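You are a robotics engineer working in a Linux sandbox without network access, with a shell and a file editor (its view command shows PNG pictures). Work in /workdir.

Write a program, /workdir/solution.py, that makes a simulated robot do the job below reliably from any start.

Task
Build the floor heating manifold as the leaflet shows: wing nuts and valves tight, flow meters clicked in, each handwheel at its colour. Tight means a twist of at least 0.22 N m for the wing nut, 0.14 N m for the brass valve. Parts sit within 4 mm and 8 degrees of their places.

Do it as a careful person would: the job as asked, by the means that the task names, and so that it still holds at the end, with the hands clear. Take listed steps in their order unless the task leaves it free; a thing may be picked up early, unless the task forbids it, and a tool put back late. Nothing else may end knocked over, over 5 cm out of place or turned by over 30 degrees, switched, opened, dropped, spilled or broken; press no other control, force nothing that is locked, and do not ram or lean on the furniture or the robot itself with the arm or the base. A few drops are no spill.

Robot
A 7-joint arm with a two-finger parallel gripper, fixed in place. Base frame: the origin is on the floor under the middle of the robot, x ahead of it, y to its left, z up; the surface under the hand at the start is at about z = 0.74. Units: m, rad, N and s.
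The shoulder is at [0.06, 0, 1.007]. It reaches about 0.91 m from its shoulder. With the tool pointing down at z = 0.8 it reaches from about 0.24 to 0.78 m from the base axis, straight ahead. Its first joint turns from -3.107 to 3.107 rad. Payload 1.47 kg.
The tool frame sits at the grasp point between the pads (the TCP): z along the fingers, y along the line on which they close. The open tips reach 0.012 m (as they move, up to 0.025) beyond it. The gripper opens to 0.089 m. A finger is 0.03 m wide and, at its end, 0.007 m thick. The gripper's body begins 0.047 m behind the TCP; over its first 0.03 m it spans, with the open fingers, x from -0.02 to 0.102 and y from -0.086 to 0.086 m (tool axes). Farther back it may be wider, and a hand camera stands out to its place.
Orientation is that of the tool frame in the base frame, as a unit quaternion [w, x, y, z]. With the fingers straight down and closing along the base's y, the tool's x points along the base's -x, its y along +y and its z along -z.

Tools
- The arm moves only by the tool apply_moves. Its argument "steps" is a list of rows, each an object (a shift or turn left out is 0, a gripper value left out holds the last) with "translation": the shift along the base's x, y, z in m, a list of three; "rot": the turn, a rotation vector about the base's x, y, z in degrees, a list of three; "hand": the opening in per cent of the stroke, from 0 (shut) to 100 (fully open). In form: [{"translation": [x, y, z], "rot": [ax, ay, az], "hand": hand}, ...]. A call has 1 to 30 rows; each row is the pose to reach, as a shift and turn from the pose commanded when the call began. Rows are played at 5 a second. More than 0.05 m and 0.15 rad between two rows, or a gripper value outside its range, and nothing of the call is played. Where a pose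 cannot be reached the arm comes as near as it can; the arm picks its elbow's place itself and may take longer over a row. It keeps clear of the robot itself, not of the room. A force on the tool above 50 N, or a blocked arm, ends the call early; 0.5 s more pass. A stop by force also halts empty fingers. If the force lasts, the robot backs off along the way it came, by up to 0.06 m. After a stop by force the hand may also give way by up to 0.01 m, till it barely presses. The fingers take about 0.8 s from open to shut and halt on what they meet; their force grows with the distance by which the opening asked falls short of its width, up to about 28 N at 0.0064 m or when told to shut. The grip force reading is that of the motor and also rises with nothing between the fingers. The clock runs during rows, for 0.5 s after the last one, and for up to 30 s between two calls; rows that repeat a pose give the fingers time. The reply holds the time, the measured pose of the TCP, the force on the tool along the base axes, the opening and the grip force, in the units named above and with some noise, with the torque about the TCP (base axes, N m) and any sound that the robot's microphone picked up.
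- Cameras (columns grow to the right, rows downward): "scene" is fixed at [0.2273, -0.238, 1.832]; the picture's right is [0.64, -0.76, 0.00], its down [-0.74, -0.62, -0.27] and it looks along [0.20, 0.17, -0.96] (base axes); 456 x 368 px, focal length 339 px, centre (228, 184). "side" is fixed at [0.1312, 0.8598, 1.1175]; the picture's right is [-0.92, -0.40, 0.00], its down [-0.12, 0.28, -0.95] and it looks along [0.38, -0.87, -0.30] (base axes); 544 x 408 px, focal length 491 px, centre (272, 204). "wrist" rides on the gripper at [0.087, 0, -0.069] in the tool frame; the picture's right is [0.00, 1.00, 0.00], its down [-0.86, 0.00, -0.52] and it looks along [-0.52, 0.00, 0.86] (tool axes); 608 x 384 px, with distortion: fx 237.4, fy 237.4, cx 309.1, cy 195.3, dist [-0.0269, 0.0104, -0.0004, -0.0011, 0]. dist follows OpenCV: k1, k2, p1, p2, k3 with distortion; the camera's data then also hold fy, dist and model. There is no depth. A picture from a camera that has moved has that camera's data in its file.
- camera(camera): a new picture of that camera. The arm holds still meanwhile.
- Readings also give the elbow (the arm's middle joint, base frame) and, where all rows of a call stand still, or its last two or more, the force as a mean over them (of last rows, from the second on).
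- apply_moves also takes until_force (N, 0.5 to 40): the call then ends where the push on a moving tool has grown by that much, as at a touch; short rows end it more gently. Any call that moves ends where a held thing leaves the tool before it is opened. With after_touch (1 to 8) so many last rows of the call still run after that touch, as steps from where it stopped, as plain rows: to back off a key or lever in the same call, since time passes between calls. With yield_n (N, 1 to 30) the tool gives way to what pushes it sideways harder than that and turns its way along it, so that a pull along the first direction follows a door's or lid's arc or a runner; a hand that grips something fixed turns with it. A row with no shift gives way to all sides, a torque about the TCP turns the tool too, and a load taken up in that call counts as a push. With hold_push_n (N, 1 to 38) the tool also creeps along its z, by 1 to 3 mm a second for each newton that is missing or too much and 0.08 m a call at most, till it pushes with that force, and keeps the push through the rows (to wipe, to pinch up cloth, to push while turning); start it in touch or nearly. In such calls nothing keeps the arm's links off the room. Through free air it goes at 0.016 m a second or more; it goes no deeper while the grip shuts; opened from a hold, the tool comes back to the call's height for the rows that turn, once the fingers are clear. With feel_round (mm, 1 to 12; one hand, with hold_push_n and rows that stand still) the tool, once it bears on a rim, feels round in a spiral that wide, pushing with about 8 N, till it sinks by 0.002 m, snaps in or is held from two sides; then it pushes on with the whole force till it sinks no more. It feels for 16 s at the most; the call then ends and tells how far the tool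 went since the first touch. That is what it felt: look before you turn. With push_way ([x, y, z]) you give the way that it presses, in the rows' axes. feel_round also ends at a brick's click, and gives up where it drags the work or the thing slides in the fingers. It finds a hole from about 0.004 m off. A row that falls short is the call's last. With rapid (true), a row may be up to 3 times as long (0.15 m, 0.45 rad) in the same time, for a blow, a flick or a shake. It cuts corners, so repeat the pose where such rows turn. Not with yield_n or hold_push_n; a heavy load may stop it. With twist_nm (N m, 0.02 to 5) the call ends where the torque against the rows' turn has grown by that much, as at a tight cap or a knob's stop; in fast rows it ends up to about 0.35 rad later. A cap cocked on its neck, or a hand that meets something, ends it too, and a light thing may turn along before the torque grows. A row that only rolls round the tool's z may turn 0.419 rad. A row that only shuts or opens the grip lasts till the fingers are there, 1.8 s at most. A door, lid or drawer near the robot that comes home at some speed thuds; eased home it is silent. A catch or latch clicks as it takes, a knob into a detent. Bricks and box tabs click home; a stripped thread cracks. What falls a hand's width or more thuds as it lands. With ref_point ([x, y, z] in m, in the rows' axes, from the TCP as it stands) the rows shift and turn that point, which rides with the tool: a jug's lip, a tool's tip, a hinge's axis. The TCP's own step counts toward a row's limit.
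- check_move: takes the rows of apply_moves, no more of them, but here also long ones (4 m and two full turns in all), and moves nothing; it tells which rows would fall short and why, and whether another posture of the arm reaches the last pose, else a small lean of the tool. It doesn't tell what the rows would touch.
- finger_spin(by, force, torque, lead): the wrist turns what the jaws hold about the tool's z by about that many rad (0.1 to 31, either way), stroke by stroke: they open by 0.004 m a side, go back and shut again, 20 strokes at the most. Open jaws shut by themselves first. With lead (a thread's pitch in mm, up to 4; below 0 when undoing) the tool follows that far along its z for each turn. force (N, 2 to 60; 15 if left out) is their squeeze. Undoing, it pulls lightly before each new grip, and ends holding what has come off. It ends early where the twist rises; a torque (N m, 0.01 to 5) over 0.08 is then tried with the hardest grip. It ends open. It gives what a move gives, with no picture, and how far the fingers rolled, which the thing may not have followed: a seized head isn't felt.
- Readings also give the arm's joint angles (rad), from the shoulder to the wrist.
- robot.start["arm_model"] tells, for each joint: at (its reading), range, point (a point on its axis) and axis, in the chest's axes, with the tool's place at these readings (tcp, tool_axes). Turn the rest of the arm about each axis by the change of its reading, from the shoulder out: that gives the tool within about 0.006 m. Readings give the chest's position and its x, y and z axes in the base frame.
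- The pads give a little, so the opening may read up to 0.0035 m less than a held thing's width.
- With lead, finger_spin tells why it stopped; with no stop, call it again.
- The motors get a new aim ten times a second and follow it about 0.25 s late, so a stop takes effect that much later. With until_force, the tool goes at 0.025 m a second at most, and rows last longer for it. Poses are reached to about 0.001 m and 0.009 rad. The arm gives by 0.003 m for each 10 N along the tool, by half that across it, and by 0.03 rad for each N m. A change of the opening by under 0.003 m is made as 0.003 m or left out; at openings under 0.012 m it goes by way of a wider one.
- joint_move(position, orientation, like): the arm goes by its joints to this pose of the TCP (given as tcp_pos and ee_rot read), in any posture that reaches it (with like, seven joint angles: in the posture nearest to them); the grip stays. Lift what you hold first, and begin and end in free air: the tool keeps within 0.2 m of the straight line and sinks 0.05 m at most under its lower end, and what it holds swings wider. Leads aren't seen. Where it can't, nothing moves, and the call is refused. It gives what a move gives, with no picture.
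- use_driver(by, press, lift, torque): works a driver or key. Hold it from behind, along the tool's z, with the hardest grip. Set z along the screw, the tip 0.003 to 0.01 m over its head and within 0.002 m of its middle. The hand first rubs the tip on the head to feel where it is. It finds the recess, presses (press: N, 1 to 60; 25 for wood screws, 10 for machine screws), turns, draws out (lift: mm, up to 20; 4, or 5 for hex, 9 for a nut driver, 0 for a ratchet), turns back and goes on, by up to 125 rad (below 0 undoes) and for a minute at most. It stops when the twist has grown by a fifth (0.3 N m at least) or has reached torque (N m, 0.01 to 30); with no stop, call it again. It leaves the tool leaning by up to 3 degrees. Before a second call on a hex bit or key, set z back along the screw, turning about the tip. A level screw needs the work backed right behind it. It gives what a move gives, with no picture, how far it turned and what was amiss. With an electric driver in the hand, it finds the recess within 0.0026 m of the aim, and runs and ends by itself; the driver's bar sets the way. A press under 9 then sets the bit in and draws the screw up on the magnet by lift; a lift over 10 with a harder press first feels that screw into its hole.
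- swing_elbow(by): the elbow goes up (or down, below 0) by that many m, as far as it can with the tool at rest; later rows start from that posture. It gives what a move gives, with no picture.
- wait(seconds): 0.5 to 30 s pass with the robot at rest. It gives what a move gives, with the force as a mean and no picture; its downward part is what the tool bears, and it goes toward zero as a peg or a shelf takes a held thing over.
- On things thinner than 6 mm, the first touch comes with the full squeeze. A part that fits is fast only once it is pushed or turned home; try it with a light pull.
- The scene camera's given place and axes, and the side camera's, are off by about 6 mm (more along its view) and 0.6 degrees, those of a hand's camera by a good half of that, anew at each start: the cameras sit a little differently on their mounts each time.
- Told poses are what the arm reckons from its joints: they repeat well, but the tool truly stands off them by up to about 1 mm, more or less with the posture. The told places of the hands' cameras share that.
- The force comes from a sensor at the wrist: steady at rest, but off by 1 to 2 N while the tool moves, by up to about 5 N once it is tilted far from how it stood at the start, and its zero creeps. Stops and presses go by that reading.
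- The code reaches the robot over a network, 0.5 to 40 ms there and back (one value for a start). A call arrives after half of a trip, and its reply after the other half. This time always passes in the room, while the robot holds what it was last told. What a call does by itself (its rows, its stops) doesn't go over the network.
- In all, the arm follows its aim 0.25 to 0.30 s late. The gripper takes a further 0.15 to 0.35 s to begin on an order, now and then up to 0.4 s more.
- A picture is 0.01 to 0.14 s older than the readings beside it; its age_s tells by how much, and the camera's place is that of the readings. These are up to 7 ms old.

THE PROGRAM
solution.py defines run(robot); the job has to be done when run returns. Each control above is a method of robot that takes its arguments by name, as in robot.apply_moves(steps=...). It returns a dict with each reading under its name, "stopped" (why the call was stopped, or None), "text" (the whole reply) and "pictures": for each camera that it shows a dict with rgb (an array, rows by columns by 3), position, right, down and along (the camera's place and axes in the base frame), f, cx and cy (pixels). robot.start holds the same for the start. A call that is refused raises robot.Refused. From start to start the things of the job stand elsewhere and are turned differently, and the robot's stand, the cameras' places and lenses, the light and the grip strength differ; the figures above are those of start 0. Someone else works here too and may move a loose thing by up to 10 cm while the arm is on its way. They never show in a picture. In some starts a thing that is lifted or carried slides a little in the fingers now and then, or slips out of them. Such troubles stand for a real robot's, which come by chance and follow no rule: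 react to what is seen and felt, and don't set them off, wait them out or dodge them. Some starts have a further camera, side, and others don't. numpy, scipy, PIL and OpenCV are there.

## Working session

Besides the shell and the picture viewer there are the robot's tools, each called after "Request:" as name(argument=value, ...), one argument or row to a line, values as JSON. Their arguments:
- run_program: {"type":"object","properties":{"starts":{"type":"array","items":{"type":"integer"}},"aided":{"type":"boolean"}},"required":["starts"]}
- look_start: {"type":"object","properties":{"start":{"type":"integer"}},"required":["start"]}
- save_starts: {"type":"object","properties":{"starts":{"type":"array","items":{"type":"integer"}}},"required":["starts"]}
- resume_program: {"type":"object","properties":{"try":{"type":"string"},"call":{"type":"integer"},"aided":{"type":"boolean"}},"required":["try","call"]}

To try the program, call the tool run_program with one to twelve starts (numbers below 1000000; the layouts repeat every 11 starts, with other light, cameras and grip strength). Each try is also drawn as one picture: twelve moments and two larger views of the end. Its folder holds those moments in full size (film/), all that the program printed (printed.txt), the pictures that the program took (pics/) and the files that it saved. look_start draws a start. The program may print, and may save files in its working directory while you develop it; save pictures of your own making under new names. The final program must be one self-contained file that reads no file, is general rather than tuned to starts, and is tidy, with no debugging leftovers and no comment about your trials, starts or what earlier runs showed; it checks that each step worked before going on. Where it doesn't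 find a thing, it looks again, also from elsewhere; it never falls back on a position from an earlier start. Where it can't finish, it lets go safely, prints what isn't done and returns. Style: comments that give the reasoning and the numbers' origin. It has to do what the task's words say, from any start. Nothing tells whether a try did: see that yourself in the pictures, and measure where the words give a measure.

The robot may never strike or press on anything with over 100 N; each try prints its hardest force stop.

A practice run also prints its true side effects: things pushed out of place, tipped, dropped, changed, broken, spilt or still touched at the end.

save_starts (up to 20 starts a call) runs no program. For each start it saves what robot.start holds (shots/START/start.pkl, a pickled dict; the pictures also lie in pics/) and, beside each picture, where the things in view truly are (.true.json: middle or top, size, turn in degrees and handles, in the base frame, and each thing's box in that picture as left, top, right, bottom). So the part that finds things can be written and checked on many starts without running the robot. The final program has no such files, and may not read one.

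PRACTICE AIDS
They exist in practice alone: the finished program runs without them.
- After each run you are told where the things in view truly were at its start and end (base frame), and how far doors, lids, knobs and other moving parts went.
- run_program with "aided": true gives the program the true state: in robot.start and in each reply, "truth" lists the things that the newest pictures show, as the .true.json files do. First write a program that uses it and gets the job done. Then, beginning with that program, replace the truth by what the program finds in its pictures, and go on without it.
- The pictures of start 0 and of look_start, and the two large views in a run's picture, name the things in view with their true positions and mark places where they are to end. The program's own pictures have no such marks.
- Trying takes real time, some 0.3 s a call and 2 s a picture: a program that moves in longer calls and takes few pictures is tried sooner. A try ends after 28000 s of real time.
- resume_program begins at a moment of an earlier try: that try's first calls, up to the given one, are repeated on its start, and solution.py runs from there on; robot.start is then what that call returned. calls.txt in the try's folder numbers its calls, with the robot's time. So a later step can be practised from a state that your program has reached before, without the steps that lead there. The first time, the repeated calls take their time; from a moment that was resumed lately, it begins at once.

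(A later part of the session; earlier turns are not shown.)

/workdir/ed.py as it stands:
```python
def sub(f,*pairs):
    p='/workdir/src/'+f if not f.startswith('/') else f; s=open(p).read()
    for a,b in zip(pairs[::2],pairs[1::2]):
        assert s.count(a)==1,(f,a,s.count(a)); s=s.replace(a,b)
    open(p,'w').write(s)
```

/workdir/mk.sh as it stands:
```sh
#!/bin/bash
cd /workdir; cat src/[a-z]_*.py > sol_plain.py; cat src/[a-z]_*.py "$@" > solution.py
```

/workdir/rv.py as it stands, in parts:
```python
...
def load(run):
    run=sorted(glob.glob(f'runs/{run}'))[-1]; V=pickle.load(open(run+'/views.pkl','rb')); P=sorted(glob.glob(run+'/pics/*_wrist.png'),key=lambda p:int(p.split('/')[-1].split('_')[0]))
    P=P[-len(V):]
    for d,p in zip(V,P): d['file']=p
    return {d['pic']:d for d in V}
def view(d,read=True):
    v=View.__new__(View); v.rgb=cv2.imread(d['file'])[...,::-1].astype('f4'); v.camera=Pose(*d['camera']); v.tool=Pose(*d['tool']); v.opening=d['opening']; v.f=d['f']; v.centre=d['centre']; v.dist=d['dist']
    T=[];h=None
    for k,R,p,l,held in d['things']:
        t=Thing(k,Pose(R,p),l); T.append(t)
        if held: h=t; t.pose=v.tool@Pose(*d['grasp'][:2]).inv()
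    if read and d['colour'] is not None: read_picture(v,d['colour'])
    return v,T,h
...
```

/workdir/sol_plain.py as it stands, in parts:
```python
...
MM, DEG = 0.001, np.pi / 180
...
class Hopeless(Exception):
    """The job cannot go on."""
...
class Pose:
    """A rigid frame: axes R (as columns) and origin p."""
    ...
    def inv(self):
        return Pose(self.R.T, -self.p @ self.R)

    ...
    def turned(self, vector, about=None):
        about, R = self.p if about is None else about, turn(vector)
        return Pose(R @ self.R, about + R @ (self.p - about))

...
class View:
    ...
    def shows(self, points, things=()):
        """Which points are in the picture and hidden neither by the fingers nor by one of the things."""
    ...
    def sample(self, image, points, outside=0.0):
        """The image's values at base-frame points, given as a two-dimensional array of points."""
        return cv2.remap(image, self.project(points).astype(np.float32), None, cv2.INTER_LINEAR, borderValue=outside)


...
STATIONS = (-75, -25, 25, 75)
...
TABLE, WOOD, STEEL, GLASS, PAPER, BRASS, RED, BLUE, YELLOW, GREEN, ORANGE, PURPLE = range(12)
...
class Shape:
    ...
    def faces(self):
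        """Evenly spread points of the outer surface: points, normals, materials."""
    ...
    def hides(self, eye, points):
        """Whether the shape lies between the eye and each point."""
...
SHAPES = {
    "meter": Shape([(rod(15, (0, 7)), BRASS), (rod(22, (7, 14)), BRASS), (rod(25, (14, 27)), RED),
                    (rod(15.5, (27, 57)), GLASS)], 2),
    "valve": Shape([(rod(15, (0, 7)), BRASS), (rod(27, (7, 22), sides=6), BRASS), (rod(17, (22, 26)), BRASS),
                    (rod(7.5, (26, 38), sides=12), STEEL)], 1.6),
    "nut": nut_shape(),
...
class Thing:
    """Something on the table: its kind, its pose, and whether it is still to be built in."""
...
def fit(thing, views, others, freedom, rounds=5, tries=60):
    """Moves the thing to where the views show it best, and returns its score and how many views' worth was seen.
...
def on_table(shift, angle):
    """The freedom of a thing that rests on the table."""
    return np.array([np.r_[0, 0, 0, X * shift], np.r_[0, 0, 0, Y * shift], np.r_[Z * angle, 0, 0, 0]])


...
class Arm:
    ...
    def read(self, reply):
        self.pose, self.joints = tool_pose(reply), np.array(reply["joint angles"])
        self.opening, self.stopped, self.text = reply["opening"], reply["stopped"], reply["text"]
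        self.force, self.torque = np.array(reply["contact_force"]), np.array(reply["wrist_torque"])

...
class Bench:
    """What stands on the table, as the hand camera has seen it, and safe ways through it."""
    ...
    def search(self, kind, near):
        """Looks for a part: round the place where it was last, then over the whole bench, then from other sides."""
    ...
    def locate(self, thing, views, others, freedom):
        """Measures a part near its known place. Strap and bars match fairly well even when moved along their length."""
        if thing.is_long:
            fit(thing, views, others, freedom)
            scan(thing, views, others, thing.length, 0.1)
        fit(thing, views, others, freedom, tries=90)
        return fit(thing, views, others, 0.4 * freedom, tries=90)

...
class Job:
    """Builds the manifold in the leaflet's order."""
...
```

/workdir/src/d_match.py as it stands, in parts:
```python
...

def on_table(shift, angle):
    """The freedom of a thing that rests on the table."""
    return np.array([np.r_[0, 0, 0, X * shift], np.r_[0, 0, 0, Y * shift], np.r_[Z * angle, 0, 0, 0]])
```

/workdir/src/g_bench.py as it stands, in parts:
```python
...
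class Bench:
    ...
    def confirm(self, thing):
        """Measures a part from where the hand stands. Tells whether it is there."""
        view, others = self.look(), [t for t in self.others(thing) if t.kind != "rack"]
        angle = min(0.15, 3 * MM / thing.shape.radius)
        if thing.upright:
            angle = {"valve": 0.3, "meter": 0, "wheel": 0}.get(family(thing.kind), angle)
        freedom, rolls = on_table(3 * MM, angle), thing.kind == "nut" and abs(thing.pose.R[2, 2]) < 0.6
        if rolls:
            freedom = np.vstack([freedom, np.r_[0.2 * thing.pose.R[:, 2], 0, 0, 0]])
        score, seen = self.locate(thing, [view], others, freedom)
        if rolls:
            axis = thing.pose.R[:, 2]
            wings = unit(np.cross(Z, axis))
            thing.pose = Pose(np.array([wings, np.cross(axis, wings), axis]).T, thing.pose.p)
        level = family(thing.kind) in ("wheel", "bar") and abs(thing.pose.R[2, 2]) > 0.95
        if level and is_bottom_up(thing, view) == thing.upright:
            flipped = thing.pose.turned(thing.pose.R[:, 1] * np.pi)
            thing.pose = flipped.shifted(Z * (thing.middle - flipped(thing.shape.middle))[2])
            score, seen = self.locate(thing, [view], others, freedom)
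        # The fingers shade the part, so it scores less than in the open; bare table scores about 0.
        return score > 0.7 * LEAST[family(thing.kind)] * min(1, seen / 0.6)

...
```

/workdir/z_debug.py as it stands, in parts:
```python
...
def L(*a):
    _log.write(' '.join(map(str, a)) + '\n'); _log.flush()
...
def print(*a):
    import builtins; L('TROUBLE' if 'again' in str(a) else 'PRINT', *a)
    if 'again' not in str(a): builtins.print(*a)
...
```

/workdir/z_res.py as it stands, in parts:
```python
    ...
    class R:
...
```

```bash
cd /workdir && cat z_res.py; cat > t18.py <<'EOF'
from rv import *
import os
def brass_side(bar, view, others):
    out=[]
    for sign in (1,-1):
        pose=bar.pose if sign>0 else bar.pose.turned(bar.pose.R[:,2]*np.pi)
        pts,n,m=bar.shape.faces
        k=(m==BRASS)&(np.abs(pts[:,0])<100*MM)&(pts[:,1]<-20*MM)
        eye=pose.inv()(view.camera.p)
        P=pts[k]; ok=~bar.shape.hides(eye,P)&(((eye-P)*n[k]).sum(1)>0)
        W=pose(P[ok])
        if len(W): W=W[view.shows(W,others)]
        out.append((view.sample(view.looks[BRASS],W[None]).mean() if len(W) else np.nan,len(W)))
    return out
for run in sorted(glob.glob('runs/*/views.pkl')):
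    name=run.split('/')[1]
    try: D=load(name)
    except Exception as e: continue
    for n,d in D.items():
        if d['who']!='confirm': continue
        tool=Pose(*d['tool'])
        ths=[(norm((Pose(R,p)(SHAPES[k].middle)-tool.p)[:2]),i,k) for i,(k,R,p,l,h) in enumerate(d['things']) if l and k in SHAPES]
        if not ths: continue
        dist,i,k=min(ths)
        if 'bar' not in k or dist>0.06: continue
        v,T,h=view(d); bar=T[i]; others=[t for t in T if t is not bar and t.kind!='rack']
        fr=on_table(3*MM,3*MM/bar.shape.radius)
        s=Bench.locate(None,bar,[v],others,fr)
        rev=Thing(bar.kind,bar.pose.turned(bar.pose.R[:,2]*np.pi)); s2=fit(rev,[v],others,0.4*fr,tries=90)
        b=brass_side(bar,v,others)
        print(name,n,k,'tilt %.0f z %.0f'%(np.arccos(bar.pose.R[2,2].clip(-1,1))/DEG,(bar.pose.p[2]-0.74)/MM),'s %.2f/%.2f rev %.2f/%.2f'%(*s,*s2),'d %.2f'%(s[0]-s2[0]),'brass %.2f(%d) %.2f(%d)'%(*b[0],*b[1]),flush=True)
EOF
OMP_NUM_THREADS=1 timeout 560 python t18.py > t18.out 2>&1; wc -l t18.out; awk '{for(i=1;i<=NF;i++) if($i=="d") print $(i+1), $0}' t18.out | sort -n | cut -d' ' -f2- | head -50
```

```text
# ---- practice only: start afresh from a resumed moment, stop after the bars
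_run1 = run
def run(robot):
    s = dict(robot.start)
    if 'arm_model' not in s: print('keys', list(s))
    r = robot.apply_moves(steps=[{'translation': [0, -0.03 * k, 0.04 * k]} for k in range(1, 6)])
    s.update({k: v for k, v in r.items() if k != 'pictures'})
    s['pictures'] = {c: robot.camera(camera=c)['pictures'][c] for c in ('wrist', 'scene')}
    class R:
        start = s; Refused = robot.Refused
        def __getattr__(self, n): return getattr(robot, n)
    _run1(R())
_install1 = Job.install
def _install(s, kind, *a):
    if kind == 'strap': raise Hopeless('end of test')
    return _install1(s, kind, *a)
Job.install = _install
_wrap(Planner, 'pull', lambda s, a, r: r and '%s start %s shift %s' % (_th(r.thing), _b(r.start.p), _f(r.shift)))
389 t18.out
032_start171 16 blue bar tilt 0 z 19 s 0.65/0.80 rev 0.84/0.82 d -0.19 brass 0.00(69) 0.80(72)
026_start132 28 red bar tilt 35 z 42 s 0.65/0.84 rev 0.74/0.87 d -0.09 brass 0.07(68) 0.66(68)
019_start105 13 red bar tilt 0 z 20 s 0.05/0.65 rev 0.11/0.63 d -0.06 brass 0.00(54) 0.56(52)
022_start113 25 blue bar tilt 0 z 45 s 0.46/0.70 rev 0.47/0.70 d -0.01 brass 0.10(66) 0.00(65)
026_start134 21 blue bar tilt 108 z 22 s 0.95/0.77 rev 0.95/0.73 d 0.00 brass 0.75(96) nan(0)
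022_start113 21 blue bar tilt 0 z 45 s 0.42/0.82 rev 0.41/0.79 d 0.01 brass 0.23(72) 0.00(66)
025_start131 18 blue bar tilt 0 z 52 s 0.79/0.80 rev 0.78/0.82 d 0.01 brass 0.69(69) 0.09(72)
025_start138 13 red bar tilt 0 z 20 s 0.01/0.63 rev 0.00/0.61 d 0.01 brass 0.00(54) 0.00(55)
026_start137 13 red bar tilt 0 z 20 s 0.03/0.70 rev 0.01/0.69 d 0.01 brass 0.00(65) 0.00(71)
031_start160 13 red bar tilt 0 z 20 s 0.01/0.51 rev 0.00/0.52 d 0.01 brass 0.00(35) 0.00(38)
026_start131 36 blue bar tilt 0 z 51 s 0.80/0.80 rev 0.77/0.82 d 0.03 brass 0.69(69) 0.08(72)
022_start124 13 red bar tilt 0 z 20 s 0.71/0.52 rev 0.67/0.53 d 0.04 brass 0.91(35) 0.00(38)
025_start135 186 blue bar tilt 2 z 33 s 0.56/0.82 rev 0.51/0.79 d 0.04 brass 0.48(72) 0.00(69)
019_start103 16 red bar tilt 0 z 52 s 0.85/0.80 rev 0.79/0.82 d 0.05 brass 0.70(69) 0.17(72)
020_start117 14 red bar tilt 0 z 52 s 0.79/0.84 rev 0.74/0.87 d 0.05 brass 0.66(69) 0.19(72)
022_start128 16 red bar tilt 0 z 52 s 0.87/0.80 rev 0.82/0.83 d 0.05 brass 0.72(69) 0.19(72)
025_start140 13 red bar tilt 0 z 21 s 0.86/0.87 rev 0.81/0.84 d 0.05 brass 0.84(68) 0.00(68)
030_start158 15 red bar tilt 0 z 51 s 0.89/0.80 rev 0.84/0.81 d 0.05 brass 0.71(69) 0.14(71)
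032_start164 18 blue bar tilt 0 z 50 s 0.82/0.79 rev 0.77/0.81 d 0.05 brass 0.71(67) 0.05(71)
032_start169 13 red bar tilt 0 z 19 s 0.84/0.81 rev 0.79/0.82 d 0.05 brass 0.71(69) 0.00(72)
019_start100 13 red bar tilt 0 z 20 s 0.91/0.77 rev 0.85/0.75 d 0.06 brass 0.71(69) 0.00(69)
026_start131 24 blue bar tilt 66 z 22 s 0.69/0.79 rev 0.62/0.79 d 0.06 brass 0.60(102) 0.02(3)
026_start134 26 blue bar tilt 0 z 20 s 0.84/0.87 rev 0.77/0.85 d 0.06 brass 0.79(69) 0.00(66)
028_start142 18 blue bar tilt 0 z 52 s 0.85/0.80 rev 0.79/0.82 d 0.06 brass 0.72(68) 0.18(72)
028_start148 13 red bar tilt 0 z 21 s 0.91/0.75 rev 0.85/0.75 d 0.06 brass 0.77(70) 0.00(73)
031_start158 13 red bar tilt 0 z 19 s 0.83/0.81 rev 0.77/0.82 d 0.06 brass 0.67(69) 0.00(72)
031_start158 15 red bar tilt 0 z 50 s 0.87/0.80 rev 0.80/0.81 d 0.06 brass 0.69(69) 0.14(71)
020_start111 13 red bar tilt 0 z 19 s 0.89/0.79 rev 0.82/0.79 d 0.07 brass 0.64(69) 0.00(70)
020_start115 14 red bar tilt 0 z 20 s 0.92/0.76 rev 0.85/0.75 d 0.07 brass 0.77(71) 0.00(73)
022_start119 14 red bar tilt 0 z 20 s 0.95/0.76 rev 0.88/0.77 d 0.07 brass 0.74(70) 0.00(73)
022_start125 18 red bar tilt 0 z 51 s 0.72/0.82 rev 0.65/0.79 d 0.07 brass 0.53(72) 0.07(68)
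025_start126 13 red bar tilt 0 z 19 s 0.93/0.75 rev 0.86/0.75 d 0.07 brass 0.76(73) 0.00(70)
025_start133 13 red bar tilt 0 z 20 s 0.89/0.80 rev 0.82/0.80 d 0.07 brass 0.67(69) 0.00(70)
028_start147 15 red bar tilt 0 z 52 s 0.78/0.80 rev 0.71/0.82 d 0.07 brass 0.73(69) 0.16(72)
029_start153 15 red bar tilt 0 z 51 s 0.75/0.86 rev 0.68/0.84 d 0.07 brass 0.58(72) 0.08(69)
029_start155 13 red bar tilt 0 z 20 s 0.92/0.78 rev 0.85/0.76 d 0.07 brass 0.71(69) 0.00(68)
032_start164 15 red bar tilt 0 z 50 s 0.71/0.81 rev 0.64/0.79 d 0.07 brass 0.63(71) 0.12(67)
032_start165 15 red bar tilt 0 z 52 s 0.64/0.82 rev 0.57/0.79 d 0.07 brass 0.63(71) 0.12(69)
019_start101 13 red bar tilt 0 z 19 s 0.86/0.82 rev 0.78/0.81 d 0.08 brass 0.77(71) 0.00(71)
019_start108 13 red bar tilt 0 z 20 s 0.94/0.77 rev 0.86/0.75 d 0.08 brass 0.75(69) 0.00(68)
022_start120 19 blue bar tilt 0 z 52 s 0.86/0.79 rev 0.78/0.80 d 0.08 brass 0.72(69) 0.23(68)
022_start122 15 red bar tilt 0 z 52 s 0.89/0.70 rev 0.81/0.69 d 0.08 brass 0.68(69) 0.23(68)
022_start130 13 red bar tilt 0 z 20 s 0.92/0.77 rev 0.85/0.76 d 0.08 brass 0.78(69) 0.00(68)
025_start135 144 blue bar tilt 6 z 23 s 0.52/0.80 rev 0.45/0.81 d 0.08 brass 0.11(64) 0.00(69)
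026_start131 29 blue bar tilt 0 z 19 s 0.82/0.80 rev 0.74/0.82 d 0.08 brass 0.76(69) 0.03(72)
026_start134 13 red bar tilt 0 z 20 s 0.84/0.78 rev 0.76/0.76 d 0.08 brass 0.69(70) 0.00(71)
028_start145 13 red bar tilt 0 z 22 s 0.87/0.77 rev 0.79/0.75 d 0.08 brass 0.75(70) 0.00(71)
028_start145 15 red bar tilt 0 z 53 s 0.85/0.75 rev 0.77/0.73 d 0.08 brass 0.54(68) 0.12(71)
028_start148 15 red bar tilt 0 z 52 s 0.88/0.71 rev 0.80/0.71 d 0.08 brass 0.58(70) 0.22(70)
028_start150 18 blue bar tilt 0 z 51 s 0.66/0.82 rev 0.58/0.80 d 0.08 brass 0.57(71) 0.05(69)
```

```bash
cd /workdir && python - <<'EOF'
import re
rows=[]
for l in open('t18.out'):
    m=re.search(r'brass (\S+)\((\d+)\) (\S+)\((\d+)\)',l)
    if not m: print(l.strip()); continue
    a,b=float(m[1]),float(m[3])
    a=0 if a!=a else a; b=0 if b!=b else b
    rows.append((a-b,l.strip()))
for d,l in sorted(rows)[:45]: print('%.2f'%d,l)
EOF
grep -n "blue bar" runs/032_start171/log.txt | cut -c1-220 | head -30; grep -E "032_start171|019_start105|026_start132" t18.out
```

```text
-0.80 032_start171 16 blue bar tilt 0 z 19 s 0.65/0.80 rev 0.84/0.82 d -0.19 brass 0.00(69) 0.80(72)
-0.59 026_start132 28 red bar tilt 35 z 42 s 0.65/0.84 rev 0.74/0.87 d -0.09 brass 0.07(68) 0.66(68)
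-0.56 019_start105 13 red bar tilt 0 z 20 s 0.05/0.65 rev 0.11/0.63 d -0.06 brass 0.00(54) 0.56(52)
0.00 025_start138 13 red bar tilt 0 z 20 s 0.01/0.63 rev 0.00/0.61 d 0.01 brass 0.00(54) 0.00(55)
0.00 026_start137 13 red bar tilt 0 z 20 s 0.03/0.70 rev 0.01/0.69 d 0.01 brass 0.00(65) 0.00(71)
0.00 026_start137 21 red bar tilt 90 z 33 s 0.76/0.67 rev 0.62/0.72 d 0.14 brass nan(0) 0.00(90)
0.00 031_start160 13 red bar tilt 0 z 20 s 0.01/0.51 rev 0.00/0.52 d 0.01 brass 0.00(35) 0.00(38)
0.10 022_start113 25 blue bar tilt 0 z 45 s 0.46/0.70 rev 0.47/0.70 d -0.01 brass 0.10(66) 0.00(65)
0.11 025_start135 144 blue bar tilt 6 z 23 s 0.52/0.80 rev 0.45/0.81 d 0.08 brass 0.11(64) 0.00(69)
0.23 022_start113 21 blue bar tilt 0 z 45 s 0.42/0.82 rev 0.41/0.79 d 0.01 brass 0.23(72) 0.00(66)
0.34 034_start181 15 red bar tilt 0 z 52 s 0.91/0.71 rev 0.77/0.73 d 0.14 brass 0.60(70) 0.26(70)
0.34 035_start181 18 red bar tilt 0 z 51 s 0.91/0.72 rev 0.82/0.72 d 0.09 brass 0.60(70) 0.26(68)
0.35 019_start100 16 red bar tilt 0 z 51 s 0.88/0.74 rev 0.72/0.74 d 0.16 brass 0.63(67) 0.28(67)
0.35 019_start108 16 red bar tilt 0 z 52 s 0.91/0.76 rev 0.78/0.75 d 0.13 brass 0.60(65) 0.25(63)
0.35 022_start130 15 red bar tilt 0 z 51 s 0.92/0.74 rev 0.76/0.74 d 0.16 brass 0.58(68) 0.23(67)
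0.36 028_start148 15 red bar tilt 0 z 52 s 0.88/0.71 rev 0.80/0.71 d 0.08 brass 0.58(70) 0.22(70)
0.36 026_start135 26 blue bar tilt 23 z 49 s 0.83/0.82 rev 0.73/0.79 d 0.10 brass 0.68(68) 0.32(68)
0.37 029_start152 15 red bar tilt 0 z 50 s 0.92/0.75 rev 0.77/0.75 d 0.15 brass 0.63(64) 0.26(64)
0.37 030_start144 15 red bar tilt 0 z 51 s 0.85/0.76 rev 0.76/0.74 d 0.08 brass 0.56(71) 0.19(64)
0.37 032_start162 15 red bar tilt 0 z 51 s 0.90/0.76 rev 0.76/0.73 d 0.14 brass 0.56(71) 0.19(67)
0.38 025_start140 15 red bar tilt 0 z 53 s 0.84/0.81 rev 0.75/0.76 d 0.09 brass 0.52(68) 0.14(66)
0.38 027_start137 15 red bar tilt 0 z 51 s 0.77/0.68 rev 0.68/0.68 d 0.09 brass 0.64(70) 0.26(67)
0.39 022_start126 15 red bar tilt 0 z 49 s 0.89/0.77 rev 0.74/0.77 d 0.16 brass 0.57(67) 0.18(66)
0.39 025_start126 15 red bar tilt 0 z 51 s 0.87/0.73 rev 0.73/0.74 d 0.14 brass 0.58(70) 0.19(67)
0.39 020_start115 15 red bar tilt 0 z 52 s 0.88/0.73 rev 0.72/0.73 d 0.17 brass 0.60(70) 0.21(69)
0.39 028_start141 15 red bar tilt 0 z 52 s 0.77/0.72 rev 0.66/0.73 d 0.11 brass 0.63(70) 0.24(67)
0.39 030_start159 15 red bar tilt 0 z 52 s 0.93/0.72 rev 0.75/0.75 d 0.18 brass 0.56(68) 0.17(70)
0.40 020_start112 14 red bar tilt 0 z 51 s 0.88/0.74 rev 0.76/0.73 d 0.12 brass 0.57(70) 0.17(69)
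0.40 022_start123 15 red bar tilt 0 z 51 s 0.88/0.75 rev 0.76/0.74 d 0.12 brass 0.57(71) 0.17(69)
0.40 020_start111 14 red bar tilt 0 z 51 s 0.87/0.76 rev 0.74/0.78 d 0.14 brass 0.59(67) 0.19(70)
0.40 032_start170 15 red bar tilt 0 z 51 s 0.92/0.73 rev 0.78/0.74 d 0.13 brass 0.58(70) 0.18(68)
0.40 029_start156 15 red bar tilt 0 z 52 s 0.89/0.75 rev 0.77/0.74 d 0.12 brass 0.53(70) 0.13(69)
0.40 031_start160 19 red bar tilt 0 z 52 s 0.88/0.75 rev 0.74/0.74 d 0.14 brass 0.54(70) 0.14(69)
0.41 022_start119 16 red bar tilt 0 z 51 s 0.91/0.72 rev 0.79/0.72 d 0.12 brass 0.57(69) 0.16(70)
0.41 025_start132 15 red bar tilt 0 z 52 s 0.81/0.85 rev 0.66/0.83 d 0.15 brass 0.55(72) 0.14(66)
0.41 025_start133 15 red bar tilt 0 z 52 s 0.90/0.76 rev 0.76/0.78 d 0.14 brass 0.65(69) 0.24(70)
0.41 025_start137 15 red bar tilt 0 z 51 s 0.81/0.67 rev 0.70/0.66 d 0.11 brass 0.65(70) 0.24(66)
0.41 027_start132 15 red bar tilt 0 z 52 s 0.78/0.86 rev 0.68/0.81 d 0.10 brass 0.54(72) 0.13(66)
0.41 031_start158 19 blue bar tilt 0 z 50 s 0.75/0.82 rev 0.63/0.82 d 0.12 brass 0.46(72) 0.05(69)
0.42 022_start124 15 red bar tilt 0 z 52 s 0.87/0.77 rev 0.76/0.75 d 0.11 brass 0.58(71) 0.16(69)
0.42 028_start145 15 red bar tilt 0 z 53 s 0.85/0.75 rev 0.77/0.73 d 0.08 brass 0.54(68) 0.12(71)
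0.42 032_start167 15 red bar tilt 0 z 51 s 0.83/0.82 rev 0.73/0.80 d 0.09 brass 0.63(71) 0.21(69)
0.43 020_start116 14 red bar tilt 0 z 51 s 0.81/0.85 rev 0.68/0.84 d 0.14 brass 0.53(72) 0.10(69)
0.43 028_start149 15 red bar tilt 0 z 52 s 0.80/0.85 rev 0.68/0.85 d 0.12 brass 0.55(72) 0.12(69)
0.44 019_start105 20 red bar tilt 0 z 51 s 0.83/0.82 rev 0.70/0.79 d 0.13 brass 0.58(69) 0.14(64)
25:update missing {}; rack [321.3 54.4 8.0] tilt 0 1.05; red bar [-412.6 -2.3 22.5] tilt 0 0.73; blue bar [-296.1 92.7 22.5] tilt 0 0.72; strap [79.4 -138.3 7.0] tilt 0 1.15; strap [-157.4 -146.5 7.0] tilt 0 0.94; yellow
53:best blue bar [-296.1 92.7 22.5] tilt 0 cost 0.1 w 34.0 open 48.0 build (0.0s)
58:confirm blue bar [-295.5 92.2 22.5] tilt 0 True score 0.65 seen 0.80 (0.2s)
59:best blue bar [-295.5 92.2 22.5] tilt 0 cost 0.1 w 34.0 open 48.0 build (0.0s)
68:TROUBLE blue bar: the hand was stopped on its way; looking again
77:update missing {}; rack [321.3 54.4 8.0] tilt 0 1.05; strap [79.4 -138.3 7.0] tilt 0 1.15; strap [-157.1 -145.4 7.0] tilt 0 0.94; yellow wheel [364.0 -170.4 11.0] tilt 0 0.97; green wheel [200.6 -116.4 11.0] tilt 0 0.
78:best blue bar [-276.4 78.9 22.5] tilt 0 cost 0.1 w 34.0 open 48.0 build (0.0s)
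83:confirm blue bar [-276.0 78.5 22.5] tilt 0 True score 0.83 seen 0.82 (0.3s)
84:best blue bar [-276.0 78.5 22.5] tilt 0 cost 0.1 w 34.0 open 48.0 build (0.0s)
102:confirm blue bar [-8.2 -56.6 54.0] tilt 0 True score 0.76 seen 0.82 (0.3s)
103:install DONE blue bar [-8.2 -56.6 54.0] tilt 0 t=153 (15.8s)
709:measure blue bar [-7.9 -56.0 54.0] tilt 0 yaw -0.02 score 0.75 (0.6s)
019_start105 13 red bar tilt 0 z 20 s 0.05/0.65 rev 0.11/0.63 d -0.06 brass 0.00(54) 0.56(52)
019_start105 17 red bar tilt 0 z 20 s 0.87/0.85 rev 0.77/0.82 d 0.10 brass 0.82(69) 0.00(65)
019_start105 20 red bar tilt 0 z 51 s 0.83/0.82 rev 0.70/0.79 d 0.13 brass 0.58(69) 0.14(64)
019_start105 21 blue bar tilt 0 z 20 s 0.91/0.81 rev 0.73/0.80 d 0.18 brass 0.80(71) 0.00(69)
019_start105 24 blue bar tilt 0 z 51 s 0.85/0.81 rev 0.68/0.79 d 0.16 brass 0.59(71) 0.09(68)
026_start132 13 red bar tilt 0 z 21 s 0.81/0.85 rev 0.68/0.84 d 0.13 brass 0.70(72) 0.00(69)
026_start132 23 red bar tilt 143 z 56 s 1.00/0.71 rev 0.88/0.76 d 0.12 brass 0.95(62) 0.08(69)
026_start132 28 red bar tilt 35 z 42 s 0.65/0.84 rev 0.74/0.87 d -0.09 brass 0.07(68) 0.66(68)
032_start171 13 red bar tilt 0 z 19 s 0.75/0.82 rev 0.57/0.80 d 0.18 brass 0.70(72) 0.00(69)
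032_start171 15 red bar tilt 0 z 51 s 0.75/0.82 rev 0.59/0.80 d 0.15 brass 0.62(72) 0.11(69)
032_start171 16 blue bar tilt 0 z 19 s 0.65/0.80 rev 0.84/0.82 d -0.19 brass 0.00(69) 0.80(72)
032_start171 21 blue bar tilt 0 z 19 s 0.83/0.82 rev 0.64/0.80 d 0.19 brass 0.77(72) 0.00(69)
032_start171 23 blue bar tilt 0 z 51 s 0.76/0.82 rev 0.61/0.80 d 0.15 brass 0.59(72) 0.03(69)
```

```bash
cd /workdir && cat > /tmp/e1.py <<'EOF'
import sys; sys.path.insert(0,'/workdir')
from ed import sub
sub('d_match.py', '''def on_table(shift, angle):''', '''def is_end_for_end(bar, view):
    """A level bar's ends look much alike, so the side on which its outlets stand out has to tell.

    The outlets look like brass by 0.5 to 0.9; the other side, even with the wood behind it, by less than 0.35."""
    outlets, brass = np.array([(x + d, y, 0) for x in STATIONS for d in (-3, 0, 3) for y in range(-31, -22, 2)]), []
    for side in 1, -1:
        points = bar.pose(side * outlets * MM)
        seen = view.shows(points)
        brass.append(view.sample(view.looks[BRASS], points[None])[0] @ seen / (seen.sum() + 3))
    return brass[1] > brass[0] + 0.2


def on_table(shift, angle):''')
sub('g_bench.py', '''            score, seen = self.locate(thing, [view], others, freedom)
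        # The fingers shade''', '''            score, seen = self.locate(thing, [view], others, freedom)
        if level and thing.is_long and is_end_for_end(thing, view):
            thing.pose = thing.pose.turned(thing.pose.R[:, 2] * np.pi)
            score, seen = self.locate(thing, [view], others, freedom)
        # The fingers shade''')
EOF
python /tmp/e1.py && ./mk.sh && grep -n "def turned" -A5 src/a_core.py && cat > t19.py <<'EOF'
from rv import *
def both(bar, view):
    outlets, brass = np.array([(x + d, y, 0) for x in STATIONS for d in (-3, 0, 3) for y in range(-31, -22, 2)]), []
    for side in 1, -1:
        points = bar.pose(side * outlets * MM)
        seen = view.shows(points)
        brass.append(view.sample(view.looks[BRASS], points[None])[0] @ seen / (seen.sum() + 3))
    return brass
for run in sorted(glob.glob('runs/*/views.pkl')):
    name=run.split('/')[1]
    try: D=load(name)
    except Exception as e: continue
    for n,d in D.items():
        if d['who']!='confirm': continue
        tool=Pose(*d['tool'])
        ths=[(norm((Pose(R,p)(SHAPES[k].middle)-tool.p)[:2]),i,k) for i,(k,R,p,l,h) in enumerate(d['things']) if l and k in SHAPES]
        if not ths: continue
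        dist,i,k=min(ths)
        if 'bar' not in k or dist>0.06: continue
        v,T,h=view(d); bar=T[i]; others=[t for t in T if t is not bar and t.kind!='rack']
        if abs(bar.pose.R[2,2])<0.95: continue
        fr=on_table(3*MM,3*MM/bar.shape.radius)
        # the belief as a mistaken survey would hold it
        rev=Thing(bar.kind,bar.pose.turned(bar.pose.R[:,2]*np.pi)); s2=Bench.locate(None,rev,[v],others,fr)
        s=Bench.locate(None,bar,[v],others,fr)
        sw=Thing('red bar' if k=='blue bar' else 'blue bar',bar.pose); s3=fit(sw,[v],others,0.4*fr)
        b=both(bar,v); c=both(rev,v)
        print(name,n,k.replace(' ','_'),'%.2f %.2f %.2f'%(s[0],s2[0],s3[0]),'%.2f %.2f %.2f %.2f'%(*b,*c),is_end_for_end(bar,v),is_end_for_end(rev,v),'%.0f'%(norm(rev.pose.p-bar.pose.p)/MM),flush=True)
EOF
OMP_NUM_THREADS=1 timeout 560 python t19.py > t19.out 2>&1; wc -l t19.out; awk '{print $11,$12}' t19.out | sort | uniq -c; awk '$11!="False" || $12!="True"' t19.out; echo; awk '{print $7-$8, $0}' t19.out | sort -n | sed -n 1,14p; echo; awk '{print $10-$9, $0}' t19.out | sort -n | sed -n 1,14p; echo; awk '$4>0.5{print $4-$6, $0}' t19.out | sort -n | sed -n '1,4p;$p'
```

```text
73:    def turned(self, vector, about=None):
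74-        about, R = self.p if about is None else about, turn(vector)
75-        return Pose(R @ self.R, about + R @ (self.p - about))
76-
77-    def back(self, distance):
78-        """This tool pose, drawn back along its fingers."""
382 t19.out
     51 False False
    329 False True
      2 True False
019_start100 16 red_bar 0.88 0.74 0.59 0.31 0.30 0.30 0.25 False False 2
019_start103 16 red_bar 0.85 0.81 0.62 0.16 0.16 0.16 0.21 False False 0
019_start105 13 red_bar 0.05 0.13 0.05 0.00 0.93 0.82 0.00 True False 2
019_start106 16 red_bar 0.83 0.72 0.57 0.21 0.15 0.13 0.24 False False 1
019_start108 16 red_bar 0.91 0.78 0.60 0.35 0.27 0.26 0.26 False False 2
019_start109 20 blue_bar 0.89 0.77 0.63 0.22 0.06 0.06 0.22 False False 0
020_start111 14 red_bar 0.87 0.74 0.59 0.28 0.21 0.20 0.25 False False 0
020_start114 14 red_bar 0.82 0.73 0.57 0.23 0.17 0.16 0.30 False False 1
020_start115 15 red_bar 0.88 0.78 0.63 0.36 0.21 0.21 0.25 False False 2
020_start117 14 red_bar 0.79 0.74 0.54 0.23 0.20 0.19 0.23 False False 0
022_start113 21 blue_bar 0.42 0.41 0.28 0.30 0.00 0.00 0.14 False False 31
022_start113 25 blue_bar 0.46 0.49 0.34 0.09 0.00 0.00 0.16 False False 6
022_start113 31 blue_bar 0.84 0.76 0.60 0.21 0.06 0.07 0.25 False False 1
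022_start122 15 red_bar 0.89 0.82 0.63 0.25 0.26 0.26 0.25 False False 0
022_start125 15 red_bar 0.83 0.70 0.61 0.15 0.15 0.15 0.23 False False 1
022_start126 15 red_bar 0.89 0.75 0.62 0.36 0.19 0.18 0.25 False False 1
022_start128 16 red_bar 0.87 0.83 0.62 0.23 0.20 0.21 0.21 False False 0
022_start130 15 red_bar 0.92 0.75 0.62 0.33 0.24 0.23 0.27 False False 2
025_start125 15 red_bar 0.82 0.69 0.60 0.15 0.16 0.15 0.22 False False 2
025_start126 15 red_bar 0.87 0.75 0.67 0.35 0.18 0.18 0.24 False False 1
025_start131 18 blue_bar 0.79 0.76 0.60 0.20 0.06 0.06 0.22 False False 0
025_start133 15 red_bar 0.90 0.78 0.61 0.30 0.23 0.25 0.27 False False 2
025_start136 16 red_bar 0.83 0.75 0.62 0.23 0.17 0.17 0.23 False False 0
025_start137 15 red_bar 0.81 0.70 0.66 0.22 0.24 0.24 0.23 False False 0
025_start138 13 red_bar 0.01 0.00 0.01 0.00 0.00 0.00 0.00 False False 107
025_start139 15 red_bar 0.84 0.75 0.57 0.29 0.12 0.12 0.32 False False 0
026_start131 36 blue_bar 0.80 0.77 0.62 0.19 0.04 0.04 0.21 False False 0
026_start136 16 red_bar 0.84 0.77 0.59 0.14 0.17 0.17 0.22 False False 1
026_start137 13 red_bar 0.03 0.01 0.03 0.00 0.00 0.00 0.00 False False 47
027_start136 16 red_bar 0.85 0.76 0.60 0.19 0.18 0.17 0.22 False False 1
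027_start137 15 red_bar 0.77 0.67 0.65 0.22 0.27 0.26 0.22 False False 0
028_start141 15 red_bar 0.77 0.66 0.62 0.26 0.25 0.25 0.27 False False 1
028_start142 18 blue_bar 0.85 0.77 0.61 0.23 0.12 0.12 0.25 False False 1
028_start147 15 red_bar 0.78 0.65 0.62 0.24 0.14 0.15 0.26 False False 1
028_start148 15 red_bar 0.88 0.76 0.56 0.38 0.20 0.19 0.25 False False 1
028_start150 15 red_bar 0.74 0.57 0.57 0.30 0.11 0.11 0.30 False False 0
029_start152 15 red_bar 0.92 0.79 0.61 0.36 0.26 0.26 0.28 False False 1
029_start155 15 red_bar 0.91 0.80 0.61 0.32 0.23 0.22 0.30 False False 2
030_start144 15 red_bar 0.85 0.78 0.58 0.27 0.21 0.21 0.23 False False 2
030_start158 15 red_bar 0.89 0.84 0.61 0.18 0.11 0.11 0.17 False False 0
030_start159 15 red_bar 0.93 0.76 0.63 0.36 0.18 0.18 0.36 False False 0
030_start161 15 red_bar 0.84 0.75 0.59 0.26 0.18 0.19 0.24 False False 0
031_start158 15 red_bar 0.87 0.80 0.60 0.18 0.13 0.12 0.18 False False 0
031_start160 13 red_bar 0.01 0.01 0.01 0.00 0.00 0.00 0.00 False False 169
032_start163 15 red_bar 0.87 0.74 0.61 0.35 0.18 0.17 0.25 False False 1
032_start164 18 blue_bar 0.82 0.77 0.59 0.24 0.03 0.04 0.23 False False 0
032_start166 15 red_bar 0.91 0.81 0.61 0.28 0.21 0.21 0.31 False False 1
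032_start169 15 red_bar 0.83 0.68 0.60 0.26 0.17 0.17 0.31 False False 1
032_start170 15 red_bar 0.92 0.79 0.62 0.37 0.18 0.18 0.27 False False 1
032_start171 16 blue_bar 0.65 0.84 0.48 0.00 0.95 0.95 0.00 True False 0
032_start172 16 red_bar 0.81 0.73 0.55 0.24 0.18 0.18 0.20 False False 1
034_start181 15 red_bar 0.91 0.76 0.60 0.37 0.26 0.26 0.26 False False 1
035_start181 18 red_bar 0.91 0.78 0.63 0.38 0.27 0.26 0.30 False False 2

-0.95 032_start171 16 blue_bar 0.65 0.84 0.48 0.00 0.95 0.95 0.00 True False 0
-0.93 019_start105 13 red_bar 0.05 0.13 0.05 0.00 0.93 0.82 0.00 True False 2
-0.05 027_start137 15 red_bar 0.77 0.67 0.65 0.22 0.27 0.26 0.22 False False 0
-0.03 026_start136 16 red_bar 0.84 0.77 0.59 0.14 0.17 0.17 0.22 False False 1
-0.02 025_start137 15 red_bar 0.81 0.70 0.66 0.22 0.24 0.24 0.23 False False 0
-0.01 022_start122 15 red_bar 0.89 0.82 0.63 0.25 0.26 0.26 0.25 False False 0
-0.01 025_start125 15 red_bar 0.82 0.69 0.60 0.15 0.16 0.15 0.22 False False 2
0 019_start103 16 red_bar 0.85 0.81 0.62 0.16 0.16 0.16 0.21 False False 0
0 022_start125 15 red_bar 0.83 0.70 0.61 0.15 0.15 0.15 0.23 False False 1
0 025_start138 13 red_bar 0.01 0.00 0.01 0.00 0.00 0.00 0.00 False False 107
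0 026_start137 13 red_bar 0.03 0.01 0.03 0.00 0.00 0.00 0.00 False False 47
0 031_start160 13 red_bar 0.01 0.01 0.01 0.00 0.00 0.00 0.00 False False 169
0.01 019_start100 16 red_bar 0.88 0.74 0.59 0.31 0.30 0.30 0.25 False False 2
0.01 027_start136 16 red_bar 0.85 0.76 0.60 0.19 0.18 0.17 0.22 False False 1

-0.95 032_start171 16 blue_bar 0.65 0.84 0.48 0.00 0.95 0.95 0.00 True False 0
-0.82 019_start105 13 red_bar 0.05 0.13 0.05 0.00 0.93 0.82 0.00 True False 2
-0.05 019_start100 16 red_bar 0.88 0.74 0.59 0.31 0.30 0.30 0.25 False False 2
-0.04 027_start137 15 red_bar 0.77 0.67 0.65 0.22 0.27 0.26 0.22 False False 0
-0.01 022_start122 15 red_bar 0.89 0.82 0.63 0.25 0.26 0.26 0.25 False False 0
-0.01 025_start137 15 red_bar 0.81 0.70 0.66 0.22 0.24 0.24 0.23 False False 0
0 019_start108 16 red_bar 0.91 0.78 0.60 0.35 0.27 0.26 0.26 False False 2
0 022_start128 16 red_bar 0.87 0.83 0.62 0.23 0.20 0.21 0.21 False False 0
0 025_start138 13 red_bar 0.01 0.00 0.01 0.00 0.00 0.00 0.00 False False 107
0 026_start137 13 red_bar 0.03 0.01 0.03 0.00 0.00 0.00 0.00 False False 47
0 031_start160 13 red_bar 0.01 0.01 0.01 0.00 0.00 0.00 0.00 False False 169
0 034_start181 15 red_bar 0.91 0.76 0.60 0.37 0.26 0.26 0.26 False False 1
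0.02 025_start133 15 red_bar 0.90 0.78 0.61 0.30 0.23 0.25 0.27 False False 2
0.02 028_start141 15 red_bar 0.77 0.66 0.62 0.26 0.25 0.25 0.27 False False 1

0.09 026_start135 13 red_bar 0.73 0.60 0.64 0.93 0.00 0.00 0.93 False True 0
0.1 025_start131 13 red_bar 0.73 0.60 0.63 0.81 0.00 0.00 0.81 False True 0
0.1 025_start138 19 red_bar 0.68 0.59 0.58 0.59 0.09 0.09 0.63 False True 1
0.1 026_start131 13 red_bar 0.72 0.58 0.62 0.81 0.00 0.00 0.80 False True 0
0.32 032_start162 13 red_bar 0.96 0.77 0.64 0.93 0.00 0.00 0.92 False True 0
```

```bash
cd /workdir && cat > /tmp/e1.py <<'EOF'
import sys; sys.path.insert(0,'/workdir')
from ed import sub
sub('d_match.py', '''    outlets, brass = np.array([(x + d, y, 0) for x in STATIONS for d in (-3, 0, 3) for y in range(-31, -22, 2)]), []
    for side in 1, -1:
        points = bar.pose(side * outlets * MM)
        seen = view.shows(points)
        brass.append(view.sample(view.looks[BRASS], points[None])[0] @ seen / (seen.sum() + 3))
''', '''    points, brass = bar.shape.faces[0], []
    outlets = points[points[:, 1] < -23 * MM]
    for pose in bar.pose, bar.pose.turned(bar.pose.R[:, 2] * np.pi):
        seen = view.shows(pose(outlets), [Thing(bar.kind, pose)])
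        brass.append(view.sample(view.looks[BRASS], pose(outlets)[None])[0] @ seen / (seen.sum() + 3))
''')
EOF
python /tmp/e1.py && ./mk.sh && python - <<'EOF'
s=open('/workdir/t19.py').read()
a=s.index('    outlets, brass'); b=s.index('    return brass')
s=s[:a]+'''    points, brass = bar.shape.faces[0], []
    outlets = points[points[:, 1] < -23 * MM]
    for pose in bar.pose, bar.pose.turned(bar.pose.R[:, 2] * np.pi):
        seen = view.shows(pose(outlets), [Thing(bar.kind, pose)])
        brass.append(view.sample(view.looks[BRASS], pose(outlets)[None])[0] @ seen / (seen.sum() + 3))
'''+s[b:]
open('/workdir/t19.py','w').write(s)
EOF
OMP_NUM_THREADS=1 timeout 560 python t19.py > t19.out 2>&1; wc -l t19.out; awk '{print $11,$12}' t19.out | sort | uniq -c; awk '$11!="False" || $12!="True"' t19.out; echo; awk '{print $7-$8, $0}' t19.out | sort -n | sed -n 1,14p; echo; awk '{print $10-$9, $0}' t19.out | sort -n | sed -n 1,16p; echo;  awk '$4>0.6 && $11=="False"{print $7}' t19.out | sort -n | sed -n '1,3p;$p';  awk '$4>0.6 && $11=="False"{print $8}' t19.out | sort -n | tail -3
```

```text
382 t19.out
      5 False False
    375 False True
      2 True False
019_start105 13 red_bar 0.05 0.13 0.05 0.00 0.54 0.78 0.00 True False 2
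022_start113 21 blue_bar 0.42 0.41 0.28 0.18 0.00 0.00 0.14 False False 31
022_start113 25 blue_bar 0.46 0.49 0.34 0.05 0.00 0.00 0.14 False False 6
025_start138 13 red_bar 0.01 0.00 0.01 0.00 0.00 0.00 0.00 False False 107
026_start137 13 red_bar 0.03 0.01 0.03 0.00 0.00 0.00 0.00 False False 47
031_start160 13 red_bar 0.01 0.01 0.01 0.00 0.00 0.00 0.00 False False 169
032_start171 16 blue_bar 0.65 0.84 0.48 0.00 0.73 0.71 0.00 True False 0

-0.73 032_start171 16 blue_bar 0.65 0.84 0.48 0.00 0.73 0.71 0.00 True False 0
-0.54 019_start105 13 red_bar 0.05 0.13 0.05 0.00 0.54 0.78 0.00 True False 2
0 025_start138 13 red_bar 0.01 0.00 0.01 0.00 0.00 0.00 0.00 False False 107
0 026_start137 13 red_bar 0.03 0.01 0.03 0.00 0.00 0.00 0.00 False False 47
0 031_start160 13 red_bar 0.01 0.01 0.01 0.00 0.00 0.00 0.00 False False 169
0.01 025_start135 144 blue_bar 0.52 0.48 0.38 0.01 0.00 0.00 0.24 False True 5
0.05 022_start113 25 blue_bar 0.46 0.49 0.34 0.05 0.00 0.00 0.14 False False 6
0.18 022_start113 21 blue_bar 0.42 0.41 0.28 0.18 0.00 0.00 0.14 False False 31
0.33 019_start100 16 red_bar 0.88 0.74 0.59 0.52 0.19 0.20 0.53 False True 2
0.34 035_start181 18 red_bar 0.91 0.78 0.63 0.50 0.16 0.18 0.59 False True 2
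0.35 020_start115 15 red_bar 0.88 0.78 0.63 0.49 0.14 0.15 0.59 False True 2
0.35 022_start126 15 red_bar 0.89 0.75 0.62 0.47 0.12 0.12 0.54 False True 1
0.35 022_start130 15 red_bar 0.92 0.75 0.62 0.48 0.13 0.15 0.57 False True 2
0.35 030_start144 15 red_bar 0.85 0.78 0.58 0.48 0.13 0.13 0.52 False True 2

-0.78 019_start105 13 red_bar 0.05 0.13 0.05 0.00 0.54 0.78 0.00 True False 2
-0.71 032_start171 16 blue_bar 0.65 0.84 0.48 0.00 0.73 0.71 0.00 True False 0
0 025_start138 13 red_bar 0.01 0.00 0.01 0.00 0.00 0.00 0.00 False False 107
0 026_start137 13 red_bar 0.03 0.01 0.03 0.00 0.00 0.00 0.00 False False 47
0 031_start160 13 red_bar 0.01 0.01 0.01 0.00 0.00 0.00 0.00 False False 169
0.14 022_start113 21 blue_bar 0.42 0.41 0.28 0.18 0.00 0.00 0.14 False False 31
0.14 022_start113 25 blue_bar 0.46 0.49 0.34 0.05 0.00 0.00 0.14 False False 6
0.24 025_start135 144 blue_bar 0.52 0.48 0.38 0.01 0.00 0.00 0.24 False True 5
0.33 019_start100 16 red_bar 0.88 0.74 0.59 0.52 0.19 0.20 0.53 False True 2
0.36 022_start119 16 red_bar 0.91 0.79 0.62 0.46 0.10 0.10 0.46 False True 0
0.36 030_start159 15 red_bar 0.93 0.76 0.63 0.46 0.11 0.11 0.47 False True 0
0.37 032_start162 15 red_bar 0.90 0.76 0.62 0.50 0.12 0.12 0.49 False True 0
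0.38 025_start140 15 red_bar 0.84 0.71 0.60 0.46 0.07 0.07 0.45 False True 0
0.39 020_start111 14 red_bar 0.87 0.74 0.59 0.49 0.12 0.12 0.51 False True 0
0.39 030_start144 15 red_bar 0.85 0.78 0.58 0.48 0.13 0.13 0.52 False True 2
0.39 031_start158 19 blue_bar 0.75 0.63 0.52 0.40 0.01 0.01 0.40 False True 0

0.40
0.42
0.44
0.90
0.17
0.18
0.19
```

```bash
cd /workdir && cat > /tmp/e1.py <<'EOF'
import sys; sys.path.insert(0,'/workdir')
from ed import sub
sub('d_match.py', 'by 0.5 to 0.9; the other side, even with the wood behind it, by less than 0.35.', 'by 0.4 to 0.9; the other side, even with the wood behind it, by less than 0.2.')
EOF
python /tmp/e1.py; cat > z_end.py <<'EOF'
# ---- practice only: stop after the bars; the blue bar is believed reversed until it has been seated once
_install1 = Job.install
_F = {'skip': False}
def _install(s, kind, *a):
    if kind == 'strap': raise Hopeless('end of test')
    if kind == 'blue bar':
        b = [t for t in s.bench.things if t.kind == kind][0]
        b.pose = b.pose.turned(b.pose.R[:, 2] * np.pi); _F['skip'] = True
    return _install1(s, kind, *a)
Job.install = _install
_e0 = is_end_for_end
def is_end_for_end(bar, view):
    r = _e0(bar, view); L('end for end', bar.kind, r, 'SKIPPED' if _F['skip'] else '')
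    if _F['skip']: _F['skip'] = False; return False
    return r
EOF
./mk.sh z_debug.py z_end.py
```

```text
(no output)
```

Request:
run_program(
  starts=[195],
)

```text
start 195: the program ran to its end; ended at 145 s after 81 calls; force stops 0; side effects: none; picture: runs/037_start195/film.png
truly, at the start (base frame, m): blue return bar middle [0.167, 0.536, 0.762], turned 56.0 degrees; red supply bar middle [0.125, 0.723, 0.762], turned 54.0 degrees; clamp strap middle [0.182, 0.328, 0.747], turned -110.0 degrees; clamp strap middle [0.302, 0.2, 0.747], turned -121.0 degrees; yellow handwheel middle [0.607, 0.09, 0.751], turned 66.0 degrees; green handwheel middle [0.445, 0.169, 0.751], turned -51.0 degrees; orange handwheel middle [0.611, -0.011, 0.751], turned -11.0 degrees; purple handwheel middle [0.51, 0.083, 0.751], turned 18.0 degrees; wing nut middle [0.402, 0.134, 0.748], turned 109.0 degrees; wing nut middle [0.44, 0.041, 0.748], turned -90.0 degrees; brass valve middle [0.492, 0.223, 0.751], turned 144.0 degrees; flow meter middle [0.61, 0.312, 0.758], turned 35.0 degrees; brass valve middle [0.543, 0.165, 0.751], turned 23.0 degrees; flow meter middle [0.61, 0.252, 0.777], turned -45.0 degrees; brass valve middle [0.606, 0.172, 0.768], turned -45.0 degrees; flow meter middle [0.693, 0.286, 0.752], turned -96.0 degrees
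truly, at the end (base frame, m): blue return bar middle [0.296, 0.366, 0.794], turned -45.0 degrees; red supply bar middle [0.37, 0.439, 0.794], turned -45.0 degrees; clamp strap middle [0.182, 0.328, 0.747], turned -110.0 degrees; clamp strap middle [0.302, 0.2, 0.747], turned -121.0 degrees; yellow handwheel middle [0.607, 0.09, 0.751], turned 66.0 degrees; green handwheel middle [0.445, 0.169, 0.751], turned -51.0 degrees; orange handwheel middle [0.611, -0.011, 0.751], turned -11.0 degrees; purple handwheel middle [0.51, 0.083, 0.751], turned 18.0 degrees; wing nut middle [0.402, 0.134, 0.748], turned 109.0 degrees; wing nut middle [0.44, 0.041, 0.748], turned -90.0 degrees; brass valve middle [0.492, 0.223, 0.751], turned 144.0 degrees; flow meter middle [0.61, 0.312, 0.758], turned 35.0 degrees; brass valve middle [0.543, 0.165, 0.751], turned 23.0 degrees; flow meter middle [0.61, 0.252, 0.777], turned -45.0 degrees; brass valve middle [0.606, 0.172, 0.768], turned -45.0 degrees; flow meter middle [0.693, 0.286, 0.752], turned -96.0 degrees
Giving up: end of test.
Not built in: 2 x strap, 1 x yellow wheel, 1 x green wheel, 1 x orange wheel, 1 x purple wheel, 4 x meter, 4 x valve, 2 x nut.
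end t=145 calls 81 cpu 60
```

```bash
cd /workdir && grep -vE "^  #" runs/037_start195/log.txt | cut -c1-210
```

```text
update missing {}; rack [320.6 54.7 8.0] tilt 0 1.01; red bar [-382.2 74.9 22.5] tilt 0 0.72; blue bar [-220.1 -28.1 22.5] tilt 0 0.81; strap [112.2 -170.5 7.0] tilt 0 1.19; strap [-63.7 -163.6 7.0] tilt 0 1.14
take_stock board [343.6 399.6 740.0] -45.09 mount [-4.1 2.6 2.4] colours ('yellow', 'green', 'orange', 'purple') (56.1s)
best red bar [-382.2 74.9 22.5] tilt 0 cost 0.2 w 34.0 open 48.0 build (0.1s)
end for end red bar False 
confirm red bar [-383.1 75.2 22.5] tilt 0 True score 0.84 seen 0.82 (0.3s)
best red bar [-383.1 75.2 22.5] tilt 0 cost 0.2 w 34.0 open 48.0 build (0.1s)
grasp_is_off False 0.16 (0.2s)
end for end red bar False 
confirm red bar [-8.1 47.7 54.0] tilt 0 True score 0.82 seen 0.80 (0.3s)
install DONE red bar [-8.1 47.7 54.0] tilt 0 t=86 (1.1s)
best blue bar [-233.4 -14.4 22.5] tilt 0 cost 0.1 w 34.0 open 48.0 build (0.0s)
end for end blue bar True SKIPPED
confirm blue bar [-234.2 -13.8 22.5] tilt 0 True score 0.69 seen 0.79 (0.2s)
best blue bar [-234.2 -13.8 22.5] tilt 0 cost 0.0 w 34.0 open 48.0 build (0.0s)
grasp_is_off False 0.14 (0.2s)
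end for end blue bar True 
confirm blue bar [8.0 -46.6 54.0] tilt 0 True score 0.87 seen 0.82 (0.5s)
best blue bar [8.0 -46.6 54.0] tilt 0 cost 0.2 w 34.0 open 48.0 build (0.0s)
end for end blue bar False 
confirm blue bar [8.2 -46.5 54.0] tilt 0 True score 0.80 seen 0.82 (0.3s)
best blue bar [8.2 -46.5 54.0] tilt 0 cost 0.2 w 34.0 open 48.0 build (0.0s)
grasp_is_off False 0.20 (0.3s)
end for end blue bar False 
confirm blue bar [-10.1 -56.0 54.0] tilt 0 True score 0.77 seen 0.81 (0.3s)
install DONE blue bar [-10.1 -56.0 54.0] tilt 0 t=143 (2.3s)
PRINT Giving up: end of test.
PRINT Not built in: 2 x strap, 1 x yellow wheel, 1 x green wheel, 1 x orange wheel, 1 x purple wheel, 4 x meter, 4 x valve, 2 x nut.
PRINT end t=145 calls 81 cpu 60
```

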